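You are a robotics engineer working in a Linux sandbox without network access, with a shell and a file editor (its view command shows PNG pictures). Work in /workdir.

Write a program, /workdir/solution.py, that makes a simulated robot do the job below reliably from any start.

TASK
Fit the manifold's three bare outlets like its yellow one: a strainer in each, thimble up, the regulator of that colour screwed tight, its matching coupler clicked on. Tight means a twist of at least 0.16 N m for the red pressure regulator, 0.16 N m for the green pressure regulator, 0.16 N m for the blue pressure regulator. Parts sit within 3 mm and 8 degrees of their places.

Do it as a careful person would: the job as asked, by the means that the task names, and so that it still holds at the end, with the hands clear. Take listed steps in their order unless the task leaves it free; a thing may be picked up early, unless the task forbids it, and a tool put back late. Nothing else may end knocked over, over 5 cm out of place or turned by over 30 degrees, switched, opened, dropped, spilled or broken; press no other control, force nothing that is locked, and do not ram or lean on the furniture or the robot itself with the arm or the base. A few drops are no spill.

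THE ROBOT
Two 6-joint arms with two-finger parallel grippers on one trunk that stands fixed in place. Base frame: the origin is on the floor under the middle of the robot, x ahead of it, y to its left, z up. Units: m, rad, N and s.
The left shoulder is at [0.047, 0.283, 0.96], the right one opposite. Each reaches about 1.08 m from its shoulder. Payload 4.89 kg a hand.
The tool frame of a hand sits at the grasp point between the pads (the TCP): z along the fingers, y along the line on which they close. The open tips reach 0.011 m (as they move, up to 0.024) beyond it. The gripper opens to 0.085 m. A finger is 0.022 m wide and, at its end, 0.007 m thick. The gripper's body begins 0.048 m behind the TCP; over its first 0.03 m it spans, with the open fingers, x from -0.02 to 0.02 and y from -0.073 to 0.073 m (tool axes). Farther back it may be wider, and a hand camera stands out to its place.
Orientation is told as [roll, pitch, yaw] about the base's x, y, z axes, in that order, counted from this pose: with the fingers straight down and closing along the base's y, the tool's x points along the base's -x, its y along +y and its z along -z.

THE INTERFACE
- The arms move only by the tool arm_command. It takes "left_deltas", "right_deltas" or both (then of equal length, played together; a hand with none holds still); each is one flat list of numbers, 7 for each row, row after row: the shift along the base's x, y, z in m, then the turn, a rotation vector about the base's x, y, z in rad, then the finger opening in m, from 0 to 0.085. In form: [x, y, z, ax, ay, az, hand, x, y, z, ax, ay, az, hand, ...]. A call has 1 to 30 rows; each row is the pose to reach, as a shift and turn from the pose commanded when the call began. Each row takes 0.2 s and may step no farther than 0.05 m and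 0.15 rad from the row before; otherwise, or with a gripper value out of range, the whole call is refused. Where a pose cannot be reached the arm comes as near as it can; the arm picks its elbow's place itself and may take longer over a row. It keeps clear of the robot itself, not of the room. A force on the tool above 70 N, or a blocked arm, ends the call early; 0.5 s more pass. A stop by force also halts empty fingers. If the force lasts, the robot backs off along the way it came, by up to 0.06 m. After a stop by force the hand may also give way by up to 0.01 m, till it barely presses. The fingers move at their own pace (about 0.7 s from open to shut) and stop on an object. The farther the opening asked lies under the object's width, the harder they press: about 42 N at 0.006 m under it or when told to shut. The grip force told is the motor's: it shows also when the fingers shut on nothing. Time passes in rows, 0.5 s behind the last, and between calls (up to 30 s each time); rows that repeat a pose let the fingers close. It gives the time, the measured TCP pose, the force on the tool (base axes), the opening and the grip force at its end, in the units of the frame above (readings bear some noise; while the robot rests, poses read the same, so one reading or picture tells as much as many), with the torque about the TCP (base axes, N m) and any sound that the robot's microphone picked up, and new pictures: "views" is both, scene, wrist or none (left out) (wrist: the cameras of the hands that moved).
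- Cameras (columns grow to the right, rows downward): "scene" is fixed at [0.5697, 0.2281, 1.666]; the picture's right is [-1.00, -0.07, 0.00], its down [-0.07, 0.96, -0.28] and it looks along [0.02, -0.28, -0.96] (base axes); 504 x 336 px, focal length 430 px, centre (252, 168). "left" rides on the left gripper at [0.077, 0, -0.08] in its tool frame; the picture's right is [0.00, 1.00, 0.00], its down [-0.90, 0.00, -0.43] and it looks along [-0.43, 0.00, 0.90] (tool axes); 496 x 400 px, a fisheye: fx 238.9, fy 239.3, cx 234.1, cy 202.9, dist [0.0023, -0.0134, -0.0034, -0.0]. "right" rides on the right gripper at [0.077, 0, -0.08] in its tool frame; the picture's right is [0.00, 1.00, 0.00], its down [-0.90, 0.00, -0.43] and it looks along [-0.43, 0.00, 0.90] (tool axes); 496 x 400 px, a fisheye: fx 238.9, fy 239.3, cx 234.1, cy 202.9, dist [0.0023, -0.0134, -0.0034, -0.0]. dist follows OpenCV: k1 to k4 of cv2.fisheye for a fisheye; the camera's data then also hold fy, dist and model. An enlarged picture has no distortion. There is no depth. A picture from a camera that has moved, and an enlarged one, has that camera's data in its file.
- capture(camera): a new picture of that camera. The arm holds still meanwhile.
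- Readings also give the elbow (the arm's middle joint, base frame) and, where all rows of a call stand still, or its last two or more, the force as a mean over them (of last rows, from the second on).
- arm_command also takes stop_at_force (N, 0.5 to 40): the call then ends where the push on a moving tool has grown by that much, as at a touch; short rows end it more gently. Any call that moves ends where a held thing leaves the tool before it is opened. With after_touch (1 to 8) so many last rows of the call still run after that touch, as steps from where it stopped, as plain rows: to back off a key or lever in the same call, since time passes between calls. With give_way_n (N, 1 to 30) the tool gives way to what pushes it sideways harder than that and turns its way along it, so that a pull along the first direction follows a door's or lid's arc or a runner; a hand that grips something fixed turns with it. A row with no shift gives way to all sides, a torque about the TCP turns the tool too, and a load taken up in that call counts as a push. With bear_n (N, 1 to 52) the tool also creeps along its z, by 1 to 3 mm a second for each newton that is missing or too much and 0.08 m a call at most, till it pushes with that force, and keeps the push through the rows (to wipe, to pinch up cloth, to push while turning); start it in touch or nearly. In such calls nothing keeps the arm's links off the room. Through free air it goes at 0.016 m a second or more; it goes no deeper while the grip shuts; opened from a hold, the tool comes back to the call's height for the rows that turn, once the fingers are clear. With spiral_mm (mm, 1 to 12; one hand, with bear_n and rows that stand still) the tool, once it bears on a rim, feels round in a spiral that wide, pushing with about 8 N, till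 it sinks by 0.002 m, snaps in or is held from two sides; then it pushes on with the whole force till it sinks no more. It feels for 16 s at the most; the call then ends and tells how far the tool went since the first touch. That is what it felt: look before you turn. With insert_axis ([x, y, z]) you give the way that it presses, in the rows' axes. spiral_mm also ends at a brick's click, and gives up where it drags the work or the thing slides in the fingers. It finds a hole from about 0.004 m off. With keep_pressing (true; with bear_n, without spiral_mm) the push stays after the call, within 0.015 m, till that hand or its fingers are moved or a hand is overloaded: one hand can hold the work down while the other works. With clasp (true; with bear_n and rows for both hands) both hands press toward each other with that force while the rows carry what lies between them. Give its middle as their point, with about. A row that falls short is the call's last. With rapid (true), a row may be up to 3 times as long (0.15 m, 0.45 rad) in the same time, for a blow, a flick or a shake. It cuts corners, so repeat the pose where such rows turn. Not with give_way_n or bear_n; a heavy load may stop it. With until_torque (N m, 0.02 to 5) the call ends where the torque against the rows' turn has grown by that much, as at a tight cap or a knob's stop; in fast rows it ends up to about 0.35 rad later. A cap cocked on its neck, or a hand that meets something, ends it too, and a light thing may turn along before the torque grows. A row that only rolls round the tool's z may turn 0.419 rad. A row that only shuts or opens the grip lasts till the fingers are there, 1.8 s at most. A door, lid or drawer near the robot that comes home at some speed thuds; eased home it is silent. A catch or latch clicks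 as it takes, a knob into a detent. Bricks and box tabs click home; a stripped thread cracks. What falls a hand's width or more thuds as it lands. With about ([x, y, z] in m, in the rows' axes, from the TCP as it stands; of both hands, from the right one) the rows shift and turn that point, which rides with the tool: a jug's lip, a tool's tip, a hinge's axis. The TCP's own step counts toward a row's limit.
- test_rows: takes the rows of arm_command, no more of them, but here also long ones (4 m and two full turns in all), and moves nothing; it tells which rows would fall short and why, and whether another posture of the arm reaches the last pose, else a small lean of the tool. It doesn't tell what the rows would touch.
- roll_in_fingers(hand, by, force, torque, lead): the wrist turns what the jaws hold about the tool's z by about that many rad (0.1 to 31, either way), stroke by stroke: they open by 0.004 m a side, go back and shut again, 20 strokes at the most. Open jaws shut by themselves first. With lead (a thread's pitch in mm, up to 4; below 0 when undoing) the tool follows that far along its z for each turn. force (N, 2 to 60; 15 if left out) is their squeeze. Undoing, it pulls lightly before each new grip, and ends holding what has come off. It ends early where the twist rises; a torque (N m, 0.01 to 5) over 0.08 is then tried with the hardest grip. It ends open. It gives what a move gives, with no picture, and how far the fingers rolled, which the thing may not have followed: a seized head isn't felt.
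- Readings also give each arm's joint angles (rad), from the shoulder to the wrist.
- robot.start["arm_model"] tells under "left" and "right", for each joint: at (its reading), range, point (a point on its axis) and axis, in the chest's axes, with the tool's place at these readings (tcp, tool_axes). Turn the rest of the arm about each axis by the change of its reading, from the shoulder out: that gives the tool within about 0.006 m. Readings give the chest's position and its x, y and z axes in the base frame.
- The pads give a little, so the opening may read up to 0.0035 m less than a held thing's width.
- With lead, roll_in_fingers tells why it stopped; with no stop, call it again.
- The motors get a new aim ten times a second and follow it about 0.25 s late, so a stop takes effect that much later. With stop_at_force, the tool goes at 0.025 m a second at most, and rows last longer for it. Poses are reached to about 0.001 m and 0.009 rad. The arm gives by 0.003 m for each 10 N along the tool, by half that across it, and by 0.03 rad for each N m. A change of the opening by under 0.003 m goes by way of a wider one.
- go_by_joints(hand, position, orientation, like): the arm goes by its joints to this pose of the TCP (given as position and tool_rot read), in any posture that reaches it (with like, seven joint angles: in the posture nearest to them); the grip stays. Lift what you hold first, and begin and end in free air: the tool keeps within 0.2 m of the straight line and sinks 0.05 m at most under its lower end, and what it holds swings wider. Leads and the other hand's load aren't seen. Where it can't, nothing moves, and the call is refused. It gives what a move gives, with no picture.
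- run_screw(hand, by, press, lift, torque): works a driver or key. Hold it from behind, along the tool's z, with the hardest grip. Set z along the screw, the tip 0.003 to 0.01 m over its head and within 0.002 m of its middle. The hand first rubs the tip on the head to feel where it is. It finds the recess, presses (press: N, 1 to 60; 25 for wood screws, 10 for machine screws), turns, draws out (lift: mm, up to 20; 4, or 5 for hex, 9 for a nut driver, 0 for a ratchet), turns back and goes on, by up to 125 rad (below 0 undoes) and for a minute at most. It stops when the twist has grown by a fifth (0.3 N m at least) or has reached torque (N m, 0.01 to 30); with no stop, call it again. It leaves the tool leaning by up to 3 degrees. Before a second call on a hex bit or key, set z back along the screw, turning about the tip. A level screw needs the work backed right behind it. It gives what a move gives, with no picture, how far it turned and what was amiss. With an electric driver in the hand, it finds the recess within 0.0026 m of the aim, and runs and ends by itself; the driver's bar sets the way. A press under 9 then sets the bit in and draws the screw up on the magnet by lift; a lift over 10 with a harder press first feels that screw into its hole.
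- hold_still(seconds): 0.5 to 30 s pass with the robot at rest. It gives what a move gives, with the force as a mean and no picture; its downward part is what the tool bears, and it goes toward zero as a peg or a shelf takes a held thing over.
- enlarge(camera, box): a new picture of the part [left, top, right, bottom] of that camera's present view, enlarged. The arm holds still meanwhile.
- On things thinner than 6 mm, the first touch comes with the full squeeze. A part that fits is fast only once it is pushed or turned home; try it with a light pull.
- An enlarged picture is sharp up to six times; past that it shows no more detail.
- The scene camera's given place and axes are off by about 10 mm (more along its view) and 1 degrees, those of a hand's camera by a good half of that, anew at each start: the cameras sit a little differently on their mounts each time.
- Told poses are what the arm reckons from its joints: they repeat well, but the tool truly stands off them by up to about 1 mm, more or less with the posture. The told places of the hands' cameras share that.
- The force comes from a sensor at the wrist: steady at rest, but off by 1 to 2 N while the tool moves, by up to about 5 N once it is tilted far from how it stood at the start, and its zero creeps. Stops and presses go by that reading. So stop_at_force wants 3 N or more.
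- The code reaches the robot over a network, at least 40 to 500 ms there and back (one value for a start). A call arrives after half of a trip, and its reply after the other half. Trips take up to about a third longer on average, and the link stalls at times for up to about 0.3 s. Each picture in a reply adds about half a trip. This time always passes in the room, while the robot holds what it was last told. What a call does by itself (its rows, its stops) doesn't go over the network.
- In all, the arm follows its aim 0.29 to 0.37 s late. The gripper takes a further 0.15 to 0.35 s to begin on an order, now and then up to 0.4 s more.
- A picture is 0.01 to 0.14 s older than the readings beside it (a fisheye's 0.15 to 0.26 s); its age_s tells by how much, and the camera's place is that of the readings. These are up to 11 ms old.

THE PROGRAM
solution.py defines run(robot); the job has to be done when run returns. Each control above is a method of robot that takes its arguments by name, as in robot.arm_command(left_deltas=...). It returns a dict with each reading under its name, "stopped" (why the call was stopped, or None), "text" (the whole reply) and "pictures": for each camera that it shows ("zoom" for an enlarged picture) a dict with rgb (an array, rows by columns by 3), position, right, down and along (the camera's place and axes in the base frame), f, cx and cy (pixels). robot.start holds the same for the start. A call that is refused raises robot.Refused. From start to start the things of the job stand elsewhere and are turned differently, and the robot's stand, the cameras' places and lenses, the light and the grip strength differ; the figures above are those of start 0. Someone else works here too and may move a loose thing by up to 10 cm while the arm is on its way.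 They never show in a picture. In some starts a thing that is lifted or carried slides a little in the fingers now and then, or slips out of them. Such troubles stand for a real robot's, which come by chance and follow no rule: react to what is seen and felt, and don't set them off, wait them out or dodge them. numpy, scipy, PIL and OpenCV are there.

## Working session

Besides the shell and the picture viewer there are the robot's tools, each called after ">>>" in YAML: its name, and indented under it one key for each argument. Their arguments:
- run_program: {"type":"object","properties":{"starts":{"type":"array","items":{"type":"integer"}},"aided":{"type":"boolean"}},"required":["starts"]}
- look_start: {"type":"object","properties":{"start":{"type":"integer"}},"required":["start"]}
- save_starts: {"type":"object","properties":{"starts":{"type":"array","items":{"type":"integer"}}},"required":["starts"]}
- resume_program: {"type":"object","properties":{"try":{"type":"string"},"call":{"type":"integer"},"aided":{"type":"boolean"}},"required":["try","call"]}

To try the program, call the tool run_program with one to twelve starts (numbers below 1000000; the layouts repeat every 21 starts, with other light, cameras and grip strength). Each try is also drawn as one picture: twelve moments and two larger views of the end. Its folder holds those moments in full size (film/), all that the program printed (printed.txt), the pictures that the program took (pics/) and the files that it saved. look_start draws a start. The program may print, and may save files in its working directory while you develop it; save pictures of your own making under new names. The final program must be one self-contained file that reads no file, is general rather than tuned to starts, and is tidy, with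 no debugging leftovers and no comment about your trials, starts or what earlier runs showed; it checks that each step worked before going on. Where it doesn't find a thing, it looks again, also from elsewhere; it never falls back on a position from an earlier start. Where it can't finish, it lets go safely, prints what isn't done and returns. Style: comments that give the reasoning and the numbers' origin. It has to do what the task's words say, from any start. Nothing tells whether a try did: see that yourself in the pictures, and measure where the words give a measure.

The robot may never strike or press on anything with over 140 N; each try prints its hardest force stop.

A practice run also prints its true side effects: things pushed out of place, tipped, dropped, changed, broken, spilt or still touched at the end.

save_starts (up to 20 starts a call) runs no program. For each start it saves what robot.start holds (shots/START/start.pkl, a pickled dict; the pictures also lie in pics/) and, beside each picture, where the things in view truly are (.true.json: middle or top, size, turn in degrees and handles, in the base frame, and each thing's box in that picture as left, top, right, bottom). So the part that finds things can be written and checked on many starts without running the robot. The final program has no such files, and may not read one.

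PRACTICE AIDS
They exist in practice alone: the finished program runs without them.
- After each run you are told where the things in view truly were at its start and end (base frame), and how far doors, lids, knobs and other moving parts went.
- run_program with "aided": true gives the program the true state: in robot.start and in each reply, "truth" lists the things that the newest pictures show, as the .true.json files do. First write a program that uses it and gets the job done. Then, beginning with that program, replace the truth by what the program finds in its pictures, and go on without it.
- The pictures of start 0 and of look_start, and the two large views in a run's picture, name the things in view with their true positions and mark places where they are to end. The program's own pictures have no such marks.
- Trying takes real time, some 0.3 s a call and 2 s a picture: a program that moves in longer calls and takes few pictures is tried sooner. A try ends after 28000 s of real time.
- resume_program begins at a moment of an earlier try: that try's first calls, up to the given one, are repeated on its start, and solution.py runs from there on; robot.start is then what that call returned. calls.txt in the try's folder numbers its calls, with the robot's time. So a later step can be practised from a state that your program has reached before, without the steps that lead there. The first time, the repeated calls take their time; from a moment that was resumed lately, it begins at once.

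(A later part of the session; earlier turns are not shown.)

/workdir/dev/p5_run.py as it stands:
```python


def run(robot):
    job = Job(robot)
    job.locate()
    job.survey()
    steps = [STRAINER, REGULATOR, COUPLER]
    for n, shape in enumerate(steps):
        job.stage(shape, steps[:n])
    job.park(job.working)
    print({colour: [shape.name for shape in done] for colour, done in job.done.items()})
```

```bash
cd /workdir; sed -i 's/: the force on the tool changed by as much as was asked; the commanded pose now lies on the row.s line, as far along as the tool got//' runs/018_start0/printed.txt; wc -l runs/018_start0/printed.txt; grep -v "cal pic" runs/018_start0/printed.txt | grep -v "exam pic" | cut -c1-230 | head -130
```

```text
1145 runs/018_start0/printed.txt
[   0.0 #0] manifold 0.87 [('yellow', array([0.764, 0.12 , 0.787])), ('blue', array([ 0.764, -0.096,  0.787]))]
[   5.8 #3] manifold 0.54 [('yellow', array([0.768, 0.092, 0.787])), ('blue', array([ 0.768, -0.124,  0.787]))]
[  29.7 #17] calibrated right mount [ 1.  -5.5 -1.9 -8.1  3.7 12.4] bias [0. 0. 0.] middle [ 0.775  -0.0091  0.7891] gains [0.9924 1.     0.9895]
[  33.8 #25] look right rr(617,-134); gr(694,-44); br(634,20); gc(621,-207); rs(741,17)
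[  33.8 #26] look right rr(617,-134); gr(694,-44); br(634,20); gc(621,-207); rs(741,17)
[  38.8 #29] look right rr(617,-134); gr(694,-44); br(634,20); gc(621,-207); rs(741,17)
[  38.8 #30] look right rr(617,-134); gr(694,-44); br(634,20); gc(621,-207); rs(741,17)
[  63.1 #44] calibrated left mount [  4.    0.9 -11.9  -1.1   3.5  -0.7] bias [ 0.5 -0.6 -1.9] middle [ 0.775  -0.0091  0.7891] gains [1.0262 1.     0.9721]
[  67.2 #51] look left rr(617,-134); gr(694,-44); br(634,20); gc(621,-207); rs(741,17); bc(706,106); rc(691,170); rs(605,153); rs(685,246)
[  67.2 #54] look left rr(617,-134); gr(694,-44); br(634,20); gc(621,-207); rs(741,17); bc(706,106); rc(691,170); rs(605,153); rs(685,246)
[  72.7 #57] look left rr(617,-134); gr(694,-44); br(634,20); gc(621,-207); rs(741,17); bc(706,106); rc(691,170); rs(605,153); rs(685,246)
[  72.7 #58] look left rr(617,-134); gr(694,-44); br(634,20); gc(621,-207); rs(741,17); bc(706,106); rc(691,170); rs(605,153); rs(685,246)
[  72.7 #58] === FIT red strainer [605.3 153.5 722.1] ax s0.71 -> green left cost 0.0 tilt 0.00 yaws 0.03 -0.03
[  72.7 #58] == pick ['left', 'red strainer [605.3 153.5 722.1] ax s0.71', np.float64(0.027932695873958496), 0.0]
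[  77.7 #60] look left rr(617,-134); gr(694,-44); br(634,20); gc(621,-207); rs(741,17); bc(706,106); rc(691,170); rs(605,153); rs(685,246)
[  77.7 #61]    close pic 61 red strainer [605.3 153.5 722.1] ax s0.84 c0.89 d[ 0.  0. -0.]
[  83.6 #63]     {'stop_at_force': 6} -> None [] [0.6058, 0.153, 0.7533] F [-0.05, -0.09, 0.59] T [0.0, -0.03, 0.03] w 0.0252 []
[  85.3 #64]    held [-0.1462  0.     33.2239] [ 0.005  0.003 -1.   ] w 0.0137 41.8
[  85.3 #64] == insert ['left', 'green', np.float64(-0.028806354573451654)]
[  88.8 #65] == check_load ['left']
[  88.8 #66]    check_load pic 66 red strainer [775.2 -45.3 819.6] ax[-0.01 -0.02  1.  ] s0.61 c0.84 d[-0.2  0.7  1.2]
[  88.8 #66]    held [ 0.0588  0.6985 32.0289] [ 0.0092 -0.017  -0.9998] w 0.0137
[  88.8 #67]    close pic 67 green outlet [774.9 -45.1 789.6] ax s0.83 c0.96 d[-0.3 -0.1  0.5]
[  97.9 #72]    settled [-0.0452  0.2766 -0.0978  2.0349  1.1583  1.1764]
[  99.4 #73]     {'stop_at_force': 6} -> stopped in row 4 (left hand) [] [0.7757, -0.0463, 0.8193] F [-0.1, -0.4, 0.2] T [0.07, -0.01, -0.01] w 0.0137 []
[ 100.8 #74]     {'stop_at_force': 6} -> stopped in row 3 (left hand) [] [0.7756, -0.0462, 0.8153] F [0.0, 0.0, 1.5] T [0.03, 0.02, 0.01] w 0.0137 []
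[ 102.0 #75]     {'stop_at_force': 6} -> stopped in row 3 (left hand) [] [0.7758, -0.0464, 0.8153] F [-0.2, 0.2, 0.8] T [0.02, -0.02, 0.0] w 0.0137 []
[ 102.0 #75]    let go at red strainer [775.  -44.9 785.2] ax[-0.   -0.02  1.  ] s0.61 F [-0.2  0.2  0.8]
[ 103.7 #76] == inspect ['left', 'green']
[ 105.1 #78]    close pic 78 red strainer [775.  -45.8 784. ] ax[ 0.02 -0.    1.  ] s0.69 c0.81 d[ 0.  -0.7  0. ]
[ 105.1 #78] === FIT red strainer [685.5 245.7 722.1] ax s0.77 -> red left cost 0.4 tilt 0.00 yaws 0.07 0.57
[ 105.1 #78] == pick ['left', 'red strainer [685.5 245.7 722.1] ax s0.77', np.float64(0.06609335771610217), 0.0]
[ 110.3 #80] look left rr(617,-134); gr(694,-44); br(634,20); gc(621,-207); rs(741,17); bc(706,106); rc(691,170); rs(685,246)
[ 110.3 #81]    close pic 81 red strainer [685.6 245.7 722.1] ax s0.74 c0.88 d[0.1 0.  0. ]
[ 116.2 #83]     {'stop_at_force': 6} -> None [] [0.6867, 0.2451, 0.7531] F [-0.18, -0.24, 0.37] T [0.06, -0.01, 0.01] w 0.0247 []
[ 117.9 #84]    held [ 0.6475  0.     32.9232] [-0.001 -0.005 -1.   ] w 0.0132 41.7
[ 117.9 #84] == insert ['left', 'red', np.float64(0.5722605512866346)]
[ 122.1 #85] == check_load ['left']
[ 122.1 #86]    check_load pic 86 red strainer [775.2  27.2 818.7] ax[-0.01 -0.01  1.  ] s0.62 c0.79 d[ 0.6  0.4 -0.1]
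[ 122.1 #86]    held [-0.0681 -0.0426 33.0229] [ 0.0117  0.0006 -0.9999] w 0.0132
[ 122.1 #87]    close pic 87 red outlet [775.   26.8 789.1] ax s0.87 c0.95 d[ 0.2 -0.1  0. ]
[ 124.1 #88]    settled [ 0.1615  0.1446 -0.7033  0.2328  3.3397  3.2399]
[ 125.8 #89]     {'stop_at_force': 6} -> stopped in row 5 (left hand) [] [0.7756, 0.0264, 0.815] F [-0.2, -0.3, 1.7] T [0.07, -0.07, 0.02] w 0.0132 []
[ 127.0 #90]     {'stop_at_force': 6} -> stopped in row 3 (left hand) [] [0.7756, 0.0264, 0.815] F [-0.2, -0.2, 1.2] T [0.06, -0.08, 0.0] w 0.0132 []
[ 127.0 #90]    let go at red strainer [775.   26.8 783.9] ax s0.62 F [-0.2 -0.2  1.2]
[ 129.0 #91] == inspect ['left', 'red']
[ 130.3 #93]    close pic 93 red strainer [774.3  26.4 784. ] ax[0.03 0.02 1.  ] s0.63 c0.77 d[-0.7 -0.4  0. ]
[ 130.3 #93] === FIT red strainer [741.5  17.  722.1] ax s0.64 -> blue left cost 7.5 tilt 0.10 yaws 0.03 0.03
[ 130.3 #93] == pick ['left', 'red strainer [741.5  17.  722.1] ax s0.64', np.float64(0.02597125531323663), 0.1]
[ 134.2 #95] look left rr(617,-134); gr(694,-44); br(634,20); gc(621,-207); rs(741,17); bc(706,106); rc(691,170)
[ 134.2 #96]    close pic 96 red strainer [741.7  17.2 722.1] ax s0.77 c0.89 d[ 0.2  0.3 -0. ]
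[ 140.2 #98]     {'stop_at_force': 6} -> None [] [0.7399, 0.0163, 0.7539] F [0.02, -0.09, 0.61] T [0.1, -0.01, 0.02] w 0.0247 []
[ 141.9 #99]    held [ 1.107  0.    33.783] [-0.0998  0.     -0.995 ] w 0.0132 41.5
[ 141.9 #99] == insert ['left', 'blue', np.float64(0.026550109979113334)]
[ 145.1 #100] == check_load ['left']
[ 145.1 #101]    check_load pic 101 red strainer [ 775.4 -117.8  820.6] ax[0.   0.03 1.  ] s0.57 c0.86 d[-0.1 -0.9  1. ]
[ 145.1 #101]    held [ 1.1415 -0.9473 32.7361] [-0.1047  0.0328 -0.994 ] w 0.0132
[ 145.1 #102]    close pic 102 blue outlet [ 775.4 -117.4  789.3] ax s0.91 c0.97 d[-0.3 -0.3  0.2]
[ 148.9 #104]    settled [-0.1647 -0.0081  0.0509 -4.8946 -3.0566  0.0337]
[ 150.5 #105]     {'stop_at_force': 6} -> stopped in row 4 (left hand) [] [0.7738, -0.1174, 0.8195] F [0.2, -0.7, -0.5] T [0.09, 0.04, 0.0] w 0.0132 []
[ 151.7 #106]     {'stop_at_force': 6} -> stopped in row 3 (left hand) [] [0.7738, -0.1172, 0.8158] F [-0.5, 0.0, 0.8] T [0.05, -0.07, -0.01] w 0.0132 []
[ 152.9 #107]     {'stop_at_force': 6} -> stopped in row 3 (left hand) [] [0.7737, -0.1172, 0.8158] F [0.0, 0.4, 1.3] T [0.0, 0.01, 0.0] w 0.0132 []
[ 152.9 #107]    let go at red strainer [ 775.5 -117.6  785. ] ax[0.   0.04 1.  ] s0.57 F [0.  0.4 1.3]
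[ 154.9 #108] == inspect ['left', 'blue']
[ 156.3 #110]    close pic 110 red strainer [ 775.7 -116.5  784. ] ax[ 0.03 -0.    1.  ] s0.70 c0.79 d[0.4 0.9 0. ]
[ 156.3 #110] === FIT green regulator [693.5 -44.3 722.1] ax s0.77 -> green left cost 0.0 tilt 0.00 yaws 0.06 -0.03
[ 156.3 #110] == pick ['left', 'green regulator [693.5 -44.3 722.1] ax s0.77', np.float64(0.05901398744173547), 0.0]
[ 159.6 #112] look left rr(617,-134); gr(694,-44); br(634,20); gc(621,-207); bc(706,106); rc(691,170)
[ 159.6 #113]    close pic 113 green regulator [693.4 -43.6 722.1] ax s0.83 c0.96 d[-0.1  0.7  0. ]
[ 165.1 #115]     {'stop_at_force': 6} -> None [] [0.6937, -0.0448, 0.762] F [0.11, -0.09, 0.38] T [0.02, 0.02, 0.01] w 0.0408 []
[ 167.0 #116]    held [-0.1625  0.     41.9244] [-0.002 -0.001 -1.   ] w 0.0317 41.6
[ 167.0 #116] == insert ['left', 'green', np.float64(-0.028806354573451654)]
[ 169.6 #117] == check_load ['left']
[ 169.6 #118]    check_load pic 118 green regulator [775.2 -44.4 835.4] ax s0.71 c0.93 d[ 0.5  0.2 -0.2]
[ 169.6 #118]    held [-0.6128  0.2297 42.1405] [ 0.0023 -0.0019 -1.    ] w 0.0317
[ 169.6 #119]    close pic 119 green outlet [774.8 -45.2 789.7] ax s0.89 c0.95 d[-0.4 -0.1  0.6]
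[ 173.5 #121]    settled [-0.0886  0.1979  0.017  -4.9912  0.3958 -3.7957]
[ 175.8 #122]     {'stop_at_force': 6} -> stopped in row 8 (left hand) [] [0.7751, -0.0457, 0.824] F [0.3, -0.1, 1.0] T [0.07, 0.01, 0.01] w 0.0317 []
[ 177.0 #123]     {'stop_at_force': 6} -> stopped in row 3 (left hand) [] [0.7751, -0.0457, 0.824] F [0.4, -0.3, 1.2] T [0.06, 0.01, 0.0] w 0.0317 []
[ 177.0 #123]    let go at green regulator [775.1 -45.  783.8] ax s0.71 F [ 0.4 -0.3  1.2]
[ 178.8 #124] == screw ['green']
[ 178.8 #124]    strokes left 0.0 2.18 -3.02
[ 181.8 #126]    close pic 126 green regulator [775.  -44.9 784.1] ax s0.81 c0.95 d[0.1 0.3 0.2]
[ 185.7 #127]     {'stop_at_force': 6} -> None [] [0.7752, -0.0453, 0.824] F [-0.02, -0.39, 0.28] T [0.1, -0.01, 0.01] w 0.0408 []
[ 199.8 #131]     {'until_torque': 0.1} -> None [] [0.7757, -0.0459, 0.823] F [0.3, -0.4, 2.8] T [0.07, 0.0, 0.03] w 0.0319 []
[ 205.6 #132]     {'until_torque': 0.1} -> None [] [0.7751, -0.046, 0.8222] F [0.16, -0.3, 0.19] T [0.06, -0.05, -0.02] w 0.0319 []
stroke 5.200197645429213 5.200197645429213 -0.019814224801292413 -0.009939131606886038 [ 0.16 -0.3   0.19] 16.0 [ 0.7746 -0.0454  0.8241]
[ 226.2 #138]     {'until_torque': 0.1} -> None [] [0.7755, -0.0459, 0.8218] F [-4.4, 0.3, 2.0] T [0.03, -0.06, 0.04] w 0.0319 []
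[ 231.2 #139]     {'until_torque': 0.1} -> None [] [0.7752, -0.0457, 0.8209] F [-2.62, -2.89, 0.35] T [0.11, -0.02, 0.04] w 0.0319 []
stroke 5.202193645426546 10.40239129085576 0.040338810719952364 0.009907301669082585 [-2.62 -2.89  0.35] 16.0 [ 0.7747 -0.0451  0.8228]
[ 251.8 #145]     {'until_torque': 0.1} -> None [] [0.7759, -0.0461, 0.8208] F [0.2, -2.7, 3.6] T [0.12, 0.02, 0.03] w 0.0319 []
[ 256.8 #146]     {'until_torque': 0.1} -> None [] [0.7745, -0.0456, 0.82] F [-2.13, -2.67, 0.94] T [0.07, 0.02, 0.02] w 0.0319 []
stroke 5.202193645426546 15.604584936282308 0.02244385423259218 2.0844887084641575e-05 [-2.13 -2.67  0.94] 15.2 [ 0.774  -0.045   0.8219]
[ 278.0 #152]     {'until_torque': 0.1} -> None [] [0.7757, -0.0459, 0.8194] F [-0.5, -0.1, 3.7] T [0.1, 0.05, 0.03] w 0.0317 []
[ 279.4 #153]     {'until_torque': 0.1} -> stopped in row 4 (left hand): the torque grew by the amount asked; the commanded pose is now the measured one [] [0.7756, -0.0459, 0.8193] F [0.3, -0.7, 0.5] T [0.11, -0.04, -0.18] w 0.03
stroke 3.0001936454265463 18.604778581708853 -0.17998085017017926 6.149726024012009e-05 [ 0.3 -0.7  0.5] 15.8 [ 0.7751 -0.0453  0.8212]
[ 291.8 #159]     {'until_torque': 0.1} -> stopped in row 2 (left hand): the torque grew by the amount asked; the commanded pose is now the measured one [] [0.7754, -0.0458, 0.8191] F [0.6, -0.8, 1.3] T [0.05, -0.02, -0.18] w 0.03
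stroke 0.018193645426546556 18.6229722271354 -0.1797834661537868 -0.009979782125374244 [ 0.6 -0.8  1.3] 11.7 [ 0.7749 -0.0452  0.821 ]
[ 298.9 #164]     {'until_torque': 0.1} -> stopped in row 2 (left hand): the torque grew by the amount asked; the commanded pose is now the measured one [] [0.7754, -0.0459, 0.8189] F [-0.9, 1.1, 0.5] T [0.01, 0.02, -0.18] w 0.031
stroke 0.022187645412546253 18.645159872547946 -0.1804078398004151 0.020099409981034558 [-0.9  1.1  0.5] 12.4 [ 0.7749 -0.0453  0.8208]
[ 305.9 #169]     {'until_torque': 0.1} -> stopped in row 2 (left hand): the torque grew by the amount asked; the commanded pose is now the measured one [] [0.7754, -0.0459, 0.8189] F [0.4, -0.7, 0.1] T [0.06, -0.04, -0.16] w 0.03
stroke 0.005193645426546212 18.650353517974494 -0.15980404248768337 -0.009990254643533418 [ 0.4 -0.7  0.1] 11.6 [ 0.7749 -0.0453  0.8208]
[ 313.3 #174]     {'until_torque': 0.1} -> stopped in row 2 (left hand): the torque grew by the amount asked; the commanded pose is now the measured one [] [0.7753, -0.0458, 0.8188] F [0.0, 0.5, 0.5] T [0.04, 0.04, -0.21] w 0.0317
stroke 0.00919364542654666 18.65954716340104 -0.2100848048445235 -0.010101825441588866 [0.  0.5 0.5] 11.6 [ 0.7748 -0.0452  0.8207]
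[ 320.5 #179]     {'until_torque': 0.1} -> stopped in row 2 (left hand): the torque grew by the amount asked; the commanded pose is now the measured one [] [0.7753, -0.0458, 0.8188] F [-0.4, 0.1, 0.8] T [0.01, -0.06, -0.15] w 0.03
stroke 0.010193645426546105 18.669740808827587 -0.15012419169888844 -0.019929475356131605 [-0.4  0.1  0.8] 12.0 [ 0.7748 -0.0452  0.8207]
[ 327.6 #184]     {'until_torque': 0.1} -> stopped in row 2 (left hand): the torque grew by the amount asked; the commanded pose is now the measured one [] [0.7752, -0.0456, 0.8188] F [-0.9, 0.4, 1.0] T [0.14, -0.04, -0.21] w 0.03
stroke 0.02218964542387969 18.691930454251466 -0.2101691130180822 -0.010028828715242352 [-0.9  0.4  1. ] 12.3 [ 0.7747 -0.045   0.8207]
[ 334.6 #189]     {'until_torque': 0.1} -> stopped in row 2 (left hand): the torque grew by the amount asked; the commanded pose is now the measured one [] [0.7754, -0.0459, 0.8189] F [-0.7, 0.3, 0.9] T [0.04, -0.03, -0.21] w 0.03
stroke 0.01719364542654578 18.70912409967801 -0.21027853668418564 1.1799716202756244e-05 [-0.7  0.3  0.9] 11.7 [ 0.7749 -0.0453  0.8208]
[ 341.7 #194]     {'until_torque': 0.1} -> stopped in row 2 (left hand): the torque grew by the amount asked; the commanded pose is now the measured one [] [0.7753, -0.0458, 0.8189] F [-0.6, 0.1, 0.9] T [0.11, -0.02, -0.21] w 0.03
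stroke 0.010193645426546105 18.719317745104558 -0.21017780706388028 -0.010009289993454866 [-0.6  0.1  0.9] 12.0 [ 0.7748 -0.0452  0.8208]
[ 348.9 #199]     {'until_torque': 0.1} -> stopped in row 2 (left hand): the torque grew by the amount asked; the commanded pose is now the measured one [] [0.7752, -0.0457, 0.8189] F [-0.7, 0.3, 0.0] T [0.15, -0.06, -0.21] w 0.03
stroke 0.03619364542654635 18.755511390531105 -0.21019853668418562 -0.040061813386601475 [-0.7  0.3  0. ] 12.2 [ 0.7747 -0.0451  0.8208]
[ 356.1 #204]     {'until_torque': 0.1} -> stopped in row 2 (left hand): the torque grew by the amount asked; the commanded pose is now the measured one [] [0.7754, -0.0459, 0.8189] F [-0.5, 0.5, 0.3] T [0.06, 0.05, -0.19] w 0.031
stroke 0.021193645426546226 18.77670503595765 -0.19021884325700317 -0.010172768019294502 [-0.5  0.5  0.3] 11.7 [ 0.7749 -0.0453  0.8208]
[ 363.4 #209]     {'until_torque': 0.1} -> stopped in row 2 (left hand): the torque grew by the amount asked; the commanded pose is now the measured one [] [0.7754, -0.0458, 0.8189] F [-0.1, 0.3, 0.8] T [0.07, 0.05, -0.19] w 0.031
stroke 0.013193645426546663 18.789898681384198 -0.19004769058921003 0.010068036797068346 [-0.1  0.3  0.8] 11.4 [ 0.7749 -0.0452  0.8208]
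[ 370.6 #214]     {'until_torque': 0.1} -> stopped in row 2 (left hand): the torque grew by the amount asked; the commanded pose is now the measured one [] [0.7754, -0.0458, 0.8189] F [-0.3, -0.1, 0.5] T [0.08, -0.02, -0.19] w 0.0
stroke 0.005193645426545768 18.795092326810742 -0.1900734620785831 1.4434498529719979e-05 [-0.3 -0.1  0.5] 11.6 [ 0.7749 -0.0452  0.8208]
[ 378.1 #219]     {'until_torque': 0.1} -> stopped in row 2 (left hand): the torque grew by the amount asked; the commanded pose is now the measured one [] [0.7753, -0.0458, 0.8187] F [0.3, 0.1, 0.4] T [0.07, 0.08, -0.18] w 0.0317
stroke 0.019193645426546446 18.81428597223729 -0.1799365379214169 2.0282462842740608e-05 [0.3 0.1 0.4] 11.6 [ 0.7748 -0.0452  0.8206]
[ 385.3 #224]     {'until_torque': 0.1} -> stopped in row 2 (left hand): the torque grew by the amount asked; the commanded pose is now the measured one [] [0.7755, -0.046, 0.8186] F [-0.2, 0.1, 0.3] T [0.05, 0.0, -0.2] w 0.0317 [
stroke 0.015197645429213313 18.829483617666504 -0.20009057633389657 -0.009904363770526144 [-0.2  0.1  0.3] 11.8 [ 0.775  -0.0454  0.8205]
[ 392.6 #229]     {'until_torque': 0.1} -> stopped in row 2 (left hand): the torque grew by the amount asked; the commanded pose is now the measured one [] [0.7751, -0.0454, 0.8189] F [0.7, -1.0, 0.2] T [-0.05, -0.02, -0.19] w 0.0
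stroke 0.008189645423879455 18.837673263090384 -0.18972273653348148 1.611057413962086e-05 [ 0.7 -1.   0.2] 11.7 [ 0.7746 -0.0448  0.8208]
[ 399.8 #234]     {'until_torque': 0.1} -> stopped in row 2 (left hand): the torque grew by the amount asked; the commanded pose is now the measured one [] [0.7751, -0.0455, 0.8186] F [-0.2, 0.3, 1.1] T [0.04, -0.01, -0.23] w 0.03
stroke 0.022193645426547004 18.85986690851693 -0.23010449827170598 -0.020018145924061065 [-0.2  0.3  1.1] 12.4 [ 0.7746 -0.0449  0.8205]
[ 407.4 #239]     {'until_torque': 0.1} -> stopped in row 2 (left hand): the torque grew by the amount asked; the commanded pose is now the measured one [] [0.7754, -0.0458, 0.8194] F [0.0, -0.4, 0.5] T [0.08, 0.04, -0.21] w 0.031
stroke 0.034195645428880095 18.894062553945812 -0.2099721561243812 0.00011325221308135172 [ 0.  -0.4  0.5] 12.0 [ 0.7749 -0.0452  0.8213]
```

```bash
cd /workdir; ls; ls dev; wc -l dev/*.py; cat dev/build.sh; ls runs | tail
```

```text
dev
pics
runs
shots
solution.py
start0
base.py
base2.py
build.sh
core.py
debug.py
fit0.py
grip.py
lay.pkl
lay.py
mont.py
p1_see.py
p2_hand.py
p3_bench.py
p4_job.py
p5_run.py
t1.py
t2.py
t3.py
t4.py
t5.py
x_out.npy
    41 dev/base.py
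    66 dev/base2.py
  1333 dev/core.py
   140 dev/debug.py
    90 dev/fit0.py
    21 dev/grip.py
    17 dev/lay.py
    14 dev/mont.py
   442 dev/p1_see.py
   254 dev/p2_hand.py
    99 dev/p3_bench.py
   527 dev/p4_job.py
    11 dev/p5_run.py
     6 dev/t1.py
    24 dev/t2.py
    28 dev/t3.py
    29 dev/t4.py
    16 dev/t5.py
  3158 total
#!/bin/bash
cd /workdir/dev
cat p1_see.py p2_hand.py p3_bench.py p4_job.py p5_run.py > core.py
if [ "$1" = final ]; then cp core.py ../solution.py; else cat core.py debug.py > ../solution.py; fi
python3 -m pyflakes core.py 2>/dev/null; python3 -c "import runpy; runpy.run_path('../solution.py')" && wc -l core.py
008_start0
009_start0
010_start0
011_start0
012_start0
013_start0
014_start0
017_start0
017_start2
018_start0
```

```bash
cd /workdir; cat dev/p1_see.py
```

```text
"""Fit the manifold's three bare outlets like its yellow one.

The program finds the manifold, calibrates each hand camera on its outlets and
then sets the three strainers, screws down the three regulators and clicks on
the three couplers.  Every part is a body of revolution, so one matcher finds
it on the bench, in the fingers and in its seat.  Units: m, rad, N; the tables
of sizes are in mm.
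"""
import itertools
from dataclasses import dataclass, replace
from functools import lru_cache

import cv2
import numpy as np
from scipy.optimize import least_squares
from scipy.spatial.transform import Rotation

MM = 0.001
UP = np.array([0.0, 0.0, 1.0])
CIRCLE = np.array([[np.cos(a), np.sin(a), 0.0] for a in np.arange(32) * np.pi / 16])
COLOURS = ("red", "green", "blue")


# ------------------------------------------------------------------- shapes

class Shape:
    """A body of revolution, given by the corners (radius, height, marks) of its section.

    Marks: "e", the corner shows as an edge; "w", the wall up to the next corner
    shows as an outline; "c", that wall has the part's colour.
    """

    def __init__(self, name, corners):
        self.name = name
        self.section = np.array([corner[:2] for corner in corners]) * MM
        self.marks = [corner[2] for corner in corners]
        self.radius, self.height = self.section.max(axis=0)
        self.walls = [i for i in range(len(corners) - 1)
                      if corners[i + 1][1] > corners[i][1]]
        painted = [self.section[i:i + 2, 1] for i in self.walls if "c" in self.marks[i]]
        self.paint_height = (np.min(painted) + np.max(painted)) / 2

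    def contains(self, radius, height):
        inside = np.zeros(radius.shape, bool)
        for (r0, h0), (r1, h1) in zip(self.section, self.section[1:]):
            if h0 != h1:
                crossing = r0 + (height - h0) * (r1 - r0) / (h1 - h0)
                inside ^= ((h0 > height) != (h1 > height)) & (radius < crossing)
        return inside

    def contour(self, eye):
        """Points and tangents of the edges that an eye sees, all in the shape's frame."""
        def ring(radius, height, angles):
            return np.stack(np.broadcast_arrays(
                radius * np.cos(angles), radius * np.sin(angles), height), axis=-1)

        points, tangents = [], []
        for i, (radius, height) in enumerate(self.section):
            if "e" in self.marks[i]:
                angles = np.arange(0, 2 * np.pi, 1.2 * MM / radius)
                points.append(ring(radius, height, angles))
                tangents.append(ring(1.0, 0.0, angles + np.pi / 2))
            if "w" in self.marks[i]:
                widening, rise = self.section[i + 1] - self.section[i]
                cosine = (radius + widening / rise * (eye[2] - height)) / np.hypot(*eye[:2])
                steps = np.arange(0.6 * MM, rise, 1.2 * MM) / rise
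                for side in (-1, 1) if abs(cosine) < 1 else ():
                    angle = np.arctan2(eye[1], eye[0]) + side * np.arccos(cosine)
                    points.append(ring(radius + widening * steps, height + rise * steps, angle))
                    tangents.append(np.tile(ring(widening / rise, 1.0, angle), (len(steps), 1)))
        points, tangents = np.vstack(points), np.vstack(tangents)
        sight = unit(eye - points)[:, None] * np.geomspace(0.4 * MM, 80 * MM, 30)[:, None]
        sight += points[:, None]
        hidden = self.contains(np.hypot(sight[..., 0], sight[..., 1]) + 0.02 * MM, sight[..., 2])
        seen = ~hidden.any(axis=1)
        return points[seen], tangents[seen]


# The sections were measured by triangulation in enlarged pictures, to about 0.1 mm.
STRAINER = Shape("strainer", [
    (0, 0, ""), (9.5, 0, "ewc"), (9.5, 6, "e"), (6.8, 6, "c"), (6.8, 7, "ew"), (6.8, 19, "w"),
    (4.6, 22, "e"), (0, 22, "")])
REGULATOR = Shape("regulator", [
    (0, 0, ""), (17.5, 0, "ew"), (17.5, 12.3, "e"), (16, 12.3, "ewc"), (16, 38, "ewc"),
    (11, 42.7, "e"), (10.5, 42.7, ""), (10.5, 45.2, ""), (7.95, 45.2, "w"), (7.95, 57, "e"),
    (7.95, 59, "ew"), (7.95, 61, ""), (6, 64.5, ""), (0, 64.5, "")])
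COUPLER = Shape("coupler", [
    (0, 0, ""), (14, 0, "ewc"), (14, 20, "ec"), (13, 21, ""), (12, 21, "ew"), (12, 28.6, "ew"),
    (5.7, 33.6, "w"), (5.7, 43, "w"), (4.8, 48.7, "e"), (3.5, 48.7, "e"), (0, 48.7, "")])
# An outlet's height counts from its rim: coloured collar, threaded spigot, counterbore.
OUTLET = Shape("outlet", [
    (0, -21.2, ""), (18, -21.2, "ewc"), (18, -12.3, "e"), (13, -12.3, "ew"), (13, 0, "e"),
    (10, 0, "e"), (10, -5.2, ""), (5.85, -5.2, "e"), (0, -5.2, "")])


@dataclass(frozen=True)
class Handling:
    """How a part is gripped and where it goes; entry and home are its foot's heights over the rim."""
    width: float        # of the wall that the pads hold
    grip: float         # height of the pads' lowest corner over the foot
    opening: float      # that passes over the part with room to spare
    entry: float        # where it first comes down over something
    inside: float       # a foot lower than this has found the way in
    home: float


HANDLING = {STRAINER: Handling(*np.array([13.6, 9, 25, 0, -2.5, -5.1]) * MM),
            REGULATOR: Handling(*np.array([32, 18, 41, 17, -2.5, -10.2]) * MM),
            COUPLER: Handling(*np.array([28, 5, 38, 54.3, 50, 34.5]) * MM)}
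THREAD_START, THREAD_TURN = -5.2 * MM, 6 * np.pi    # a regulator rests here, three turns from home
OUTLET_SPACING = 72 * MM
RIM_OVER_BENCH = 67 * MM
USUAL_BENCH = 0.72      # a workbench's height: it only aims the first look, then it is measured


@dataclass(eq=False)
class Body:
    """A shape somewhere: foot is the middle of its base, axis points to its top."""
    shape: Shape
    colour: str
    foot: np.ndarray
    axis: np.ndarray
    score: float = 0.0

    def at(self, height):
        return self.foot + height * self.axis

    def frame(self):
        # Any direction that no resting part points along will do to fix the turn about the axis.
        across = unit(np.cross(self.axis, [0.6, 0.48, 0.64]))
        return np.column_stack([across, np.cross(self.axis, across), self.axis])

    def upright(self):
        return self.axis[2] > 0.9

    def kind(self):
        return self.shape, self.colour

    def rings(self):
        """Points round the body, one ring for each corner of its section."""
        radii, heights = self.shape.section.T[:, :, None, None]
        return self.foot + radii * (CIRCLE @ self.frame().T) + heights * self.axis

    def slices(self):
        """The body as convex pieces, each given by its corner points."""
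        rings = self.rings()
        return [rings[i:i + 2].reshape(-1, 3) for i in self.shape.walls]

    def columns(self):
        """Upright columns (x, y, radius, top) that hold the body between them."""
        radii, heights = self.shape.section.T
        centres = self.foot + heights[:, None] * self.axis
        return np.column_stack([centres[:, :2], radii, centres[:, 2] + radii * np.hypot(*self.axis[:2])])


def unit(vectors):
    return vectors / np.linalg.norm(vectors, axis=-1, keepdims=True)


def level(heading):
    return np.array([np.cos(heading), np.sin(heading), 0.0])


def turn(vector):
    return Rotation.from_rotvec(vector).as_matrix()


def wrapped(angle):
    return (angle + np.pi) % (2 * np.pi) - np.pi


def apart(a, b):
    """The distance of two points as seen from above."""
    return float(np.hypot(a[0] - b[0], a[1] - b[1]))


def resting(body, bench, middle, heading, rise):
    """The body on the bench, its coloured middle over a point and its axis `rise` above level."""
    axis = np.cos(rise) * level(heading) + np.sin(rise) * UP
    foot = np.array([middle[0], middle[1], 0.0]) - body.shape.paint_height * axis
    foot[2] = bench + np.max(body.shape.section @ [np.cos(rise), -np.sin(rise)])
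    return replace(body, foot=foot, axis=axis)


# ----------------------------------------------------------------- pictures

WOOD = np.array([1.16, 1.0, 0.84])      # the bench's red, green and blue in neutral light
ROOM = np.array([1.09, 1.0, 0.90])      # the same for bench and floor together


def gains_for(pixels, wanted):
    """Channel gains that take a camera's colour cast out, from pixels of a known colour."""
    pixels = pixels.reshape(-1, 3).astype(float)
    pixels = pixels[(pixels.min(axis=1) > 45) & (pixels.max(axis=1) < 235)]
    if len(pixels) < 100:
        return np.ones(3)
    return wanted / np.median(pixels / pixels[:, 1:2], axis=0)


class Camera:
    """The camera of a picture; mount is its offset and turn from the place that is told."""

    def __init__(self, picture, mount=np.zeros(6)):
        self.picture = picture
        self.focal = np.array([picture["f"], picture.get("fy", picture["f"])])
        self.centre = np.array([picture["cx"], picture["cy"]])
        self.fisheye = picture.get("model") == "fisheye"
        self.size = np.array(picture["rgb"].shape[1::-1])
        self.place(mount)

    def place(self, mount):
        told = np.column_stack([self.picture[key] for key in ("right", "down", "along")])
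        self.eye = self.picture["position"] + told @ mount[:3]
        self.axes = told @ turn(mount[3:])

    def bend(self, angle):
        return angle * np.polyval([*self.picture["dist"][::-1], 1.0], angle ** 2)

    def project(self, points):
        local = (points - self.eye) @ self.axes
        if self.fisheye:
            off = np.maximum(np.hypot(local[..., 0], local[..., 1]), 1e-9)
            stretch = self.bend(np.minimum(np.arctan2(off, local[..., 2]), 1.6)) / off
        else:
            stretch = 1 / np.maximum(local[..., 2], 1e-3)
        return self.centre + self.focal * local[..., :2] * stretch[..., None]

    def point_at(self, pixel, height):
        """Where a pixel's ray meets a level plane; None if it runs too flat to tell."""
        plane = (np.asarray(pixel) - self.centre) / self.focal
        if self.fisheye:
            angles = np.linspace(0, 1.5, 150)
            bent = max(np.hypot(*plane), 1e-9)
            plane = plane / bent * np.tan(np.interp(bent, self.bend(angles), angles))
        ray = unit(self.axes @ [*plane, 1.0])
        return self.eye + ray * (height - self.eye[2]) / ray[2] if ray[2] < -0.3 else None

    def scale(self, point):
        """Pixels to the metre at a point."""
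        side = unit(np.cross(point - self.eye, self.axes[:, 1]))
        return np.linalg.norm(self.project(point + side * MM) - self.project(point)) / MM

    def draw(self, canvas, points, value, corner=0):
        """Fills the outline of a convex solid on a canvas that begins at a corner pixel."""
        pixels = np.clip(self.project(points), -2e4, 2e4) - corner - 0.5
        hull = cv2.convexHull(np.round(pixels * 8).astype(np.int32))
        cv2.fillConvexPoly(canvas, hull, value, shift=3)


class View(Camera):
    """A picture with its colours set right, its paints from 0 to 1 and a mask of what is in view."""

    def __init__(self, picture, mount=np.zeros(6), gains=None):
        super().__init__(picture, mount)
        gains = gains_for(picture["rgb"], ROOM) if gains is None else gains
        self.rgb = cv2.GaussianBlur((picture["rgb"] * gains).astype(np.float32), (0, 0), 0.8)
        self.clear = np.zeros(self.rgb.shape[:2], np.float32)
        self.clear[2:-2, 2:-2] = 1
        r, g, b = cv2.split(self.rgb + 6)       # the 6 keeps the grain of black from counting

        def excess(high, low, start, full):
            return np.clip(((high - low) / (high + low) - start) / (full - start), 0, 1)

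        # Each ramp starts past what wood and grey reach and ends at the paint in shadow.
        self.paint = {"red": excess(r, g, 0.13, 0.24),
                      "green": excess(g, np.maximum(r, b), 0.015, 0.09),
                      "blue": excess(b, r, 0.07, 0.19),
                      "yellow": excess(g, b, 0.19, 0.32) * (1 - excess(r, g, 0.16, 0.24)) * (r > g)}

    def cover(self, solids, margin=1):
        """Masks convex solids, and a margin of pixels round them, as hiding the view."""
        canvas = np.zeros(self.clear.shape, np.uint8)
        for points in solids:
            self.draw(canvas, points, 1)
        self.clear[widen(canvas, margin) > 0] = 0

    def share_seen(self, body):
        """How much of a body's length is in clear view."""
        heights = np.linspace(0, body.shape.height, 12)[None, :, None]
        return sample(self.clear, self.project(body.at(heights))).mean()

    def silhouette(self, body, corner, side):
        """A window of the picture with 1 where the body shows and 2 where its colour does."""
        canvas = np.zeros((side, side), np.uint8)
        eye_height = (self.eye - body.foot) @ body.axis
        farness = [abs(body.shape.section[i:i + 2, 1].mean() - eye_height) for i in body.shape.walls]
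        slices = body.slices()
        for n in np.argsort(farness)[::-1]:
            self.draw(canvas, slices[n], 1 + ("c" in body.shape.marks[body.shape.walls[n]]), corner)
        return canvas


def sample(image, pixels):
    """An image's values at a two-dimensional array of pixels; 0 outside of it."""
    pixels = (pixels - 0.5).astype(np.float32)
    return cv2.remap(image, pixels[..., 0], pixels[..., 1], cv2.INTER_LINEAR)


def widen(mask, pixels):
    side = 2 * int(round(pixels)) + 1
    return cv2.dilate(mask.astype(np.uint8), cv2.getStructuringElement(cv2.MORPH_ELLIPSE, (side, side)))


def match_colour(view, body, span):
    """Slides a body level by up to `span` to where its colour fits best; scores 0 to 1."""
    middle = body.at(body.shape.paint_height)
    pixel, scale = view.project(middle), view.scale(middle)
    if (np.abs(pixel - view.size / 2) > view.size / 2).any():
        return replace(body, score=0.0)
    half, slack = int(scale * (body.shape.radius + 18 * MM)), int(scale * span) + 1
    corner = np.round(pixel).astype(int) - half
    drawn = view.silhouette(body, corner, 2 * half)
    wanted = (drawn == 2).astype(np.float32)
    # The colour must be missing on the body's other faces and on a band round the painted one.
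    judged = np.maximum(widen(wanted, 3 * MM * scale), drawn > 0).astype(np.float32)
    shift = np.float32([[1, 0, slack - corner[0]], [0, 1, slack - corner[1]]])

    def overlap(image, template):
        window = cv2.warpAffine(image, shift, (2 * (half + slack),) * 2, flags=cv2.INTER_NEAREST)
        return np.maximum(cv2.matchTemplate(window, template, cv2.TM_CCORR), 0)

    paint, area = view.paint[body.colour] * view.clear, wanted.sum() + 1
    shown = np.maximum(overlap(view.clear, wanted), 0.6 * area)
    likeness = overlap(paint, wanted) / np.sqrt(shown * (overlap(paint ** 2, judged) + 0.03 * area))
    _, score, _, best = cv2.minMaxLoc(likeness)
    moved = view.point_at(pixel + best - slack, middle[2])
    if moved is None:
        return replace(body, score=0.0)
    return replace(body, foot=body.foot + moved - middle, score=score)


class Trace:
    """The picture's edges that lie within `span` of a body's contour."""

    def __init__(self, view, body, span):
        frame = body.frame()
        points, tangents = body.shape.contour((view.eye - body.foot) @ frame)
        placed = body.foot + points @ frame.T
        pixels = view.project(placed)
        along = view.project(placed + 0.1 * MM * tangents @ frame.T) - pixels + 1e-9
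        keep = sample(view.clear, pixels[None])[0] > 0.9
        self.view, self.scale = view, view.scale(body.at(body.shape.paint_height))
        self.tried = max(int(keep.sum()), len(keep) // 2)
        keep[0] |= not keep.any()
        points, pixels, normals = points[keep], pixels[keep], unit(along[keep, ::-1] * [-1, 1])

        reach = np.ceil(max(2.0, span * self.scale))
        steps = np.arange(-reach - 1, reach + 1.1, 0.5)
        colours = sample(view.rgb, pixels[:, None] + normals[:, None] * steps[:, None])
        slope = np.linalg.norm(colours[:, 2:] - colours[:, :-2], axis=2)
        before, here, after = slope[:, :-2], slope[:, 1:-1], slope[:, 2:]
        steps = steps[2:-2]
        # An edge has to stand out from the grain, which is about 2 grey levels a pixel.
        peaks = (here >= before) & (here > after) & (here > 3.0)
        best = np.argmax(peaks * here * np.exp(-0.5 * (steps / reach) ** 2), axis=1)
        rows = np.arange(len(best))
        bulge = np.minimum(before - 2 * here + after, -1e-6)
        offsets = steps[best] + 0.25 * ((before - after) / bulge)[rows, best]
        found = peaks[rows, best]
        self.points, self.normals = points[found], normals[found]
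        self.edges = (pixels + normals * offsets[:, None])[found]

    def misses(self, body):
        """How far the body's contour lies from the edges, in mm."""
        pixels = self.view.project(body.foot + self.points @ body.frame().T)
        return ((pixels - self.edges) * self.normals).sum(axis=1) / self.scale / MM

    def support(self, body):
        """The share of the contour that has an edge right on it."""
        near = max(0.3, 0.8 / self.scale / MM)
        return np.count_nonzero(np.abs(self.misses(body)) < near) / self.tried


def match_edges(view, build, spreads):
    """Fits build(x), a body with x = 0 as first guess, to the edges; spreads is x's prior doubt."""
    x, spreads = np.zeros(len(spreads)), np.asarray(spreads)
    for span in (1.6, 1.0, 0.6):
        trace = Trace(view, build(x), span * MM)
        x = least_squares(lambda x: np.r_[trace.misses(build(x)), 0.3 * x / spreads], x,
                          loss="cauchy", f_scale=span / 4, x_scale=spreads, max_nfev=8).x
    return replace(build(x), score=trace.support(build(x)))


def match_pose(view, body, rise=0.01 * MM, lean=1e-4):
    """Edge fit of a body whose place is in doubt, and its height and lean by as much as given."""
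    middle = body.at(body.shape.paint_height)

    def build(x):
        axis = turn(body.frame()[:, :2] @ x[3:]) @ body.axis
        return replace(body, foot=middle + x[:3] - body.shape.paint_height * axis, axis=axis)

    return match_edges(view, build, [5 * MM, 5 * MM, rise, lean, lean])


def match(view, body, span, **doubts):
    """Finds a body by its colour, then by its edges; the score is the product of both fits."""
    guess = match_colour(view, body, span)
    if guess.score < 0.3:
        return replace(body, score=0.0)
    found = match_pose(view, guess, **doubts)
    return replace(found, score=found.score * guess.score)


def find_manifold(view, bench):
    """The best row of a yellow stack and three coloured collars: its score and its outlets."""
    step, corner = 4 * MM, np.array([0.1, -1.0])
    grid = corner + step * np.mgrid[:275, :500].transpose(1, 2, 0)

    def from_above(image, height, blur):
        pixels = view.project(np.dstack([grid, np.full(grid.shape[:2], bench + height)]))
        return cv2.GaussianBlur(sample(image, pixels), (0, 0), blur / step)

    collar = RIM_OVER_BENCH + OUTLET.paint_height
    # A collar fills a quarter or more of the spot round its axis; more than that adds nothing.
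    collars = {colour: np.minimum(from_above(view.paint[colour], collar, 11 * MM) * 4, 1)
               for colour in COLOURS}
    stack = np.prod([from_above(view.paint["yellow"], collar + rise, 9 * MM)
                     for rise in (0, 0.03, 0.06)], axis=0) ** (1 / 3)
    red, _, blue = cv2.split(view.rgb + 6)
    grey = np.clip(1.5 - np.abs(np.log(red / blue)) / 0.18, 0, 1)
    pipe = from_above(grey, collar / 2, 6 * MM)

    cells = np.argwhere(stack > 0.15)[:, None]
    if not 0 < len(cells) < 20000:
        return 0.0, []
    headings = np.radians(np.arange(0, 360, 1.5))
    way = np.column_stack([np.cos(headings), np.sin(headings)]) * OUTLET_SPACING / step

    def along(image, places):
        return sample(image, (cells + places * way)[..., ::-1] + 0.5)

    common = np.sqrt(along(stack, 0)) * (0.2 + sum(along(pipe, n) for n in (0.5, 1.5, 2.5)) / 3)
    best = (0.0, [])
    for order in itertools.permutations(COLOURS):
        score = common * np.prod([along(collars[colour], n + 1) for n, colour in enumerate(order)], axis=0)
        cell, heading = np.unravel_index(score.argmax(), score.shape)
        if score.max() > best[0]:
            places = corner + step * (cells[cell] + np.arange(4)[:, None] * way[heading])
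            outlets = [Body(OUTLET, colour, np.array([*place, bench + RIM_OVER_BENCH]), UP)
                       for colour, place in zip(("yellow", *order), places)]
            best = (float(score.max()), outlets)
    return best
```

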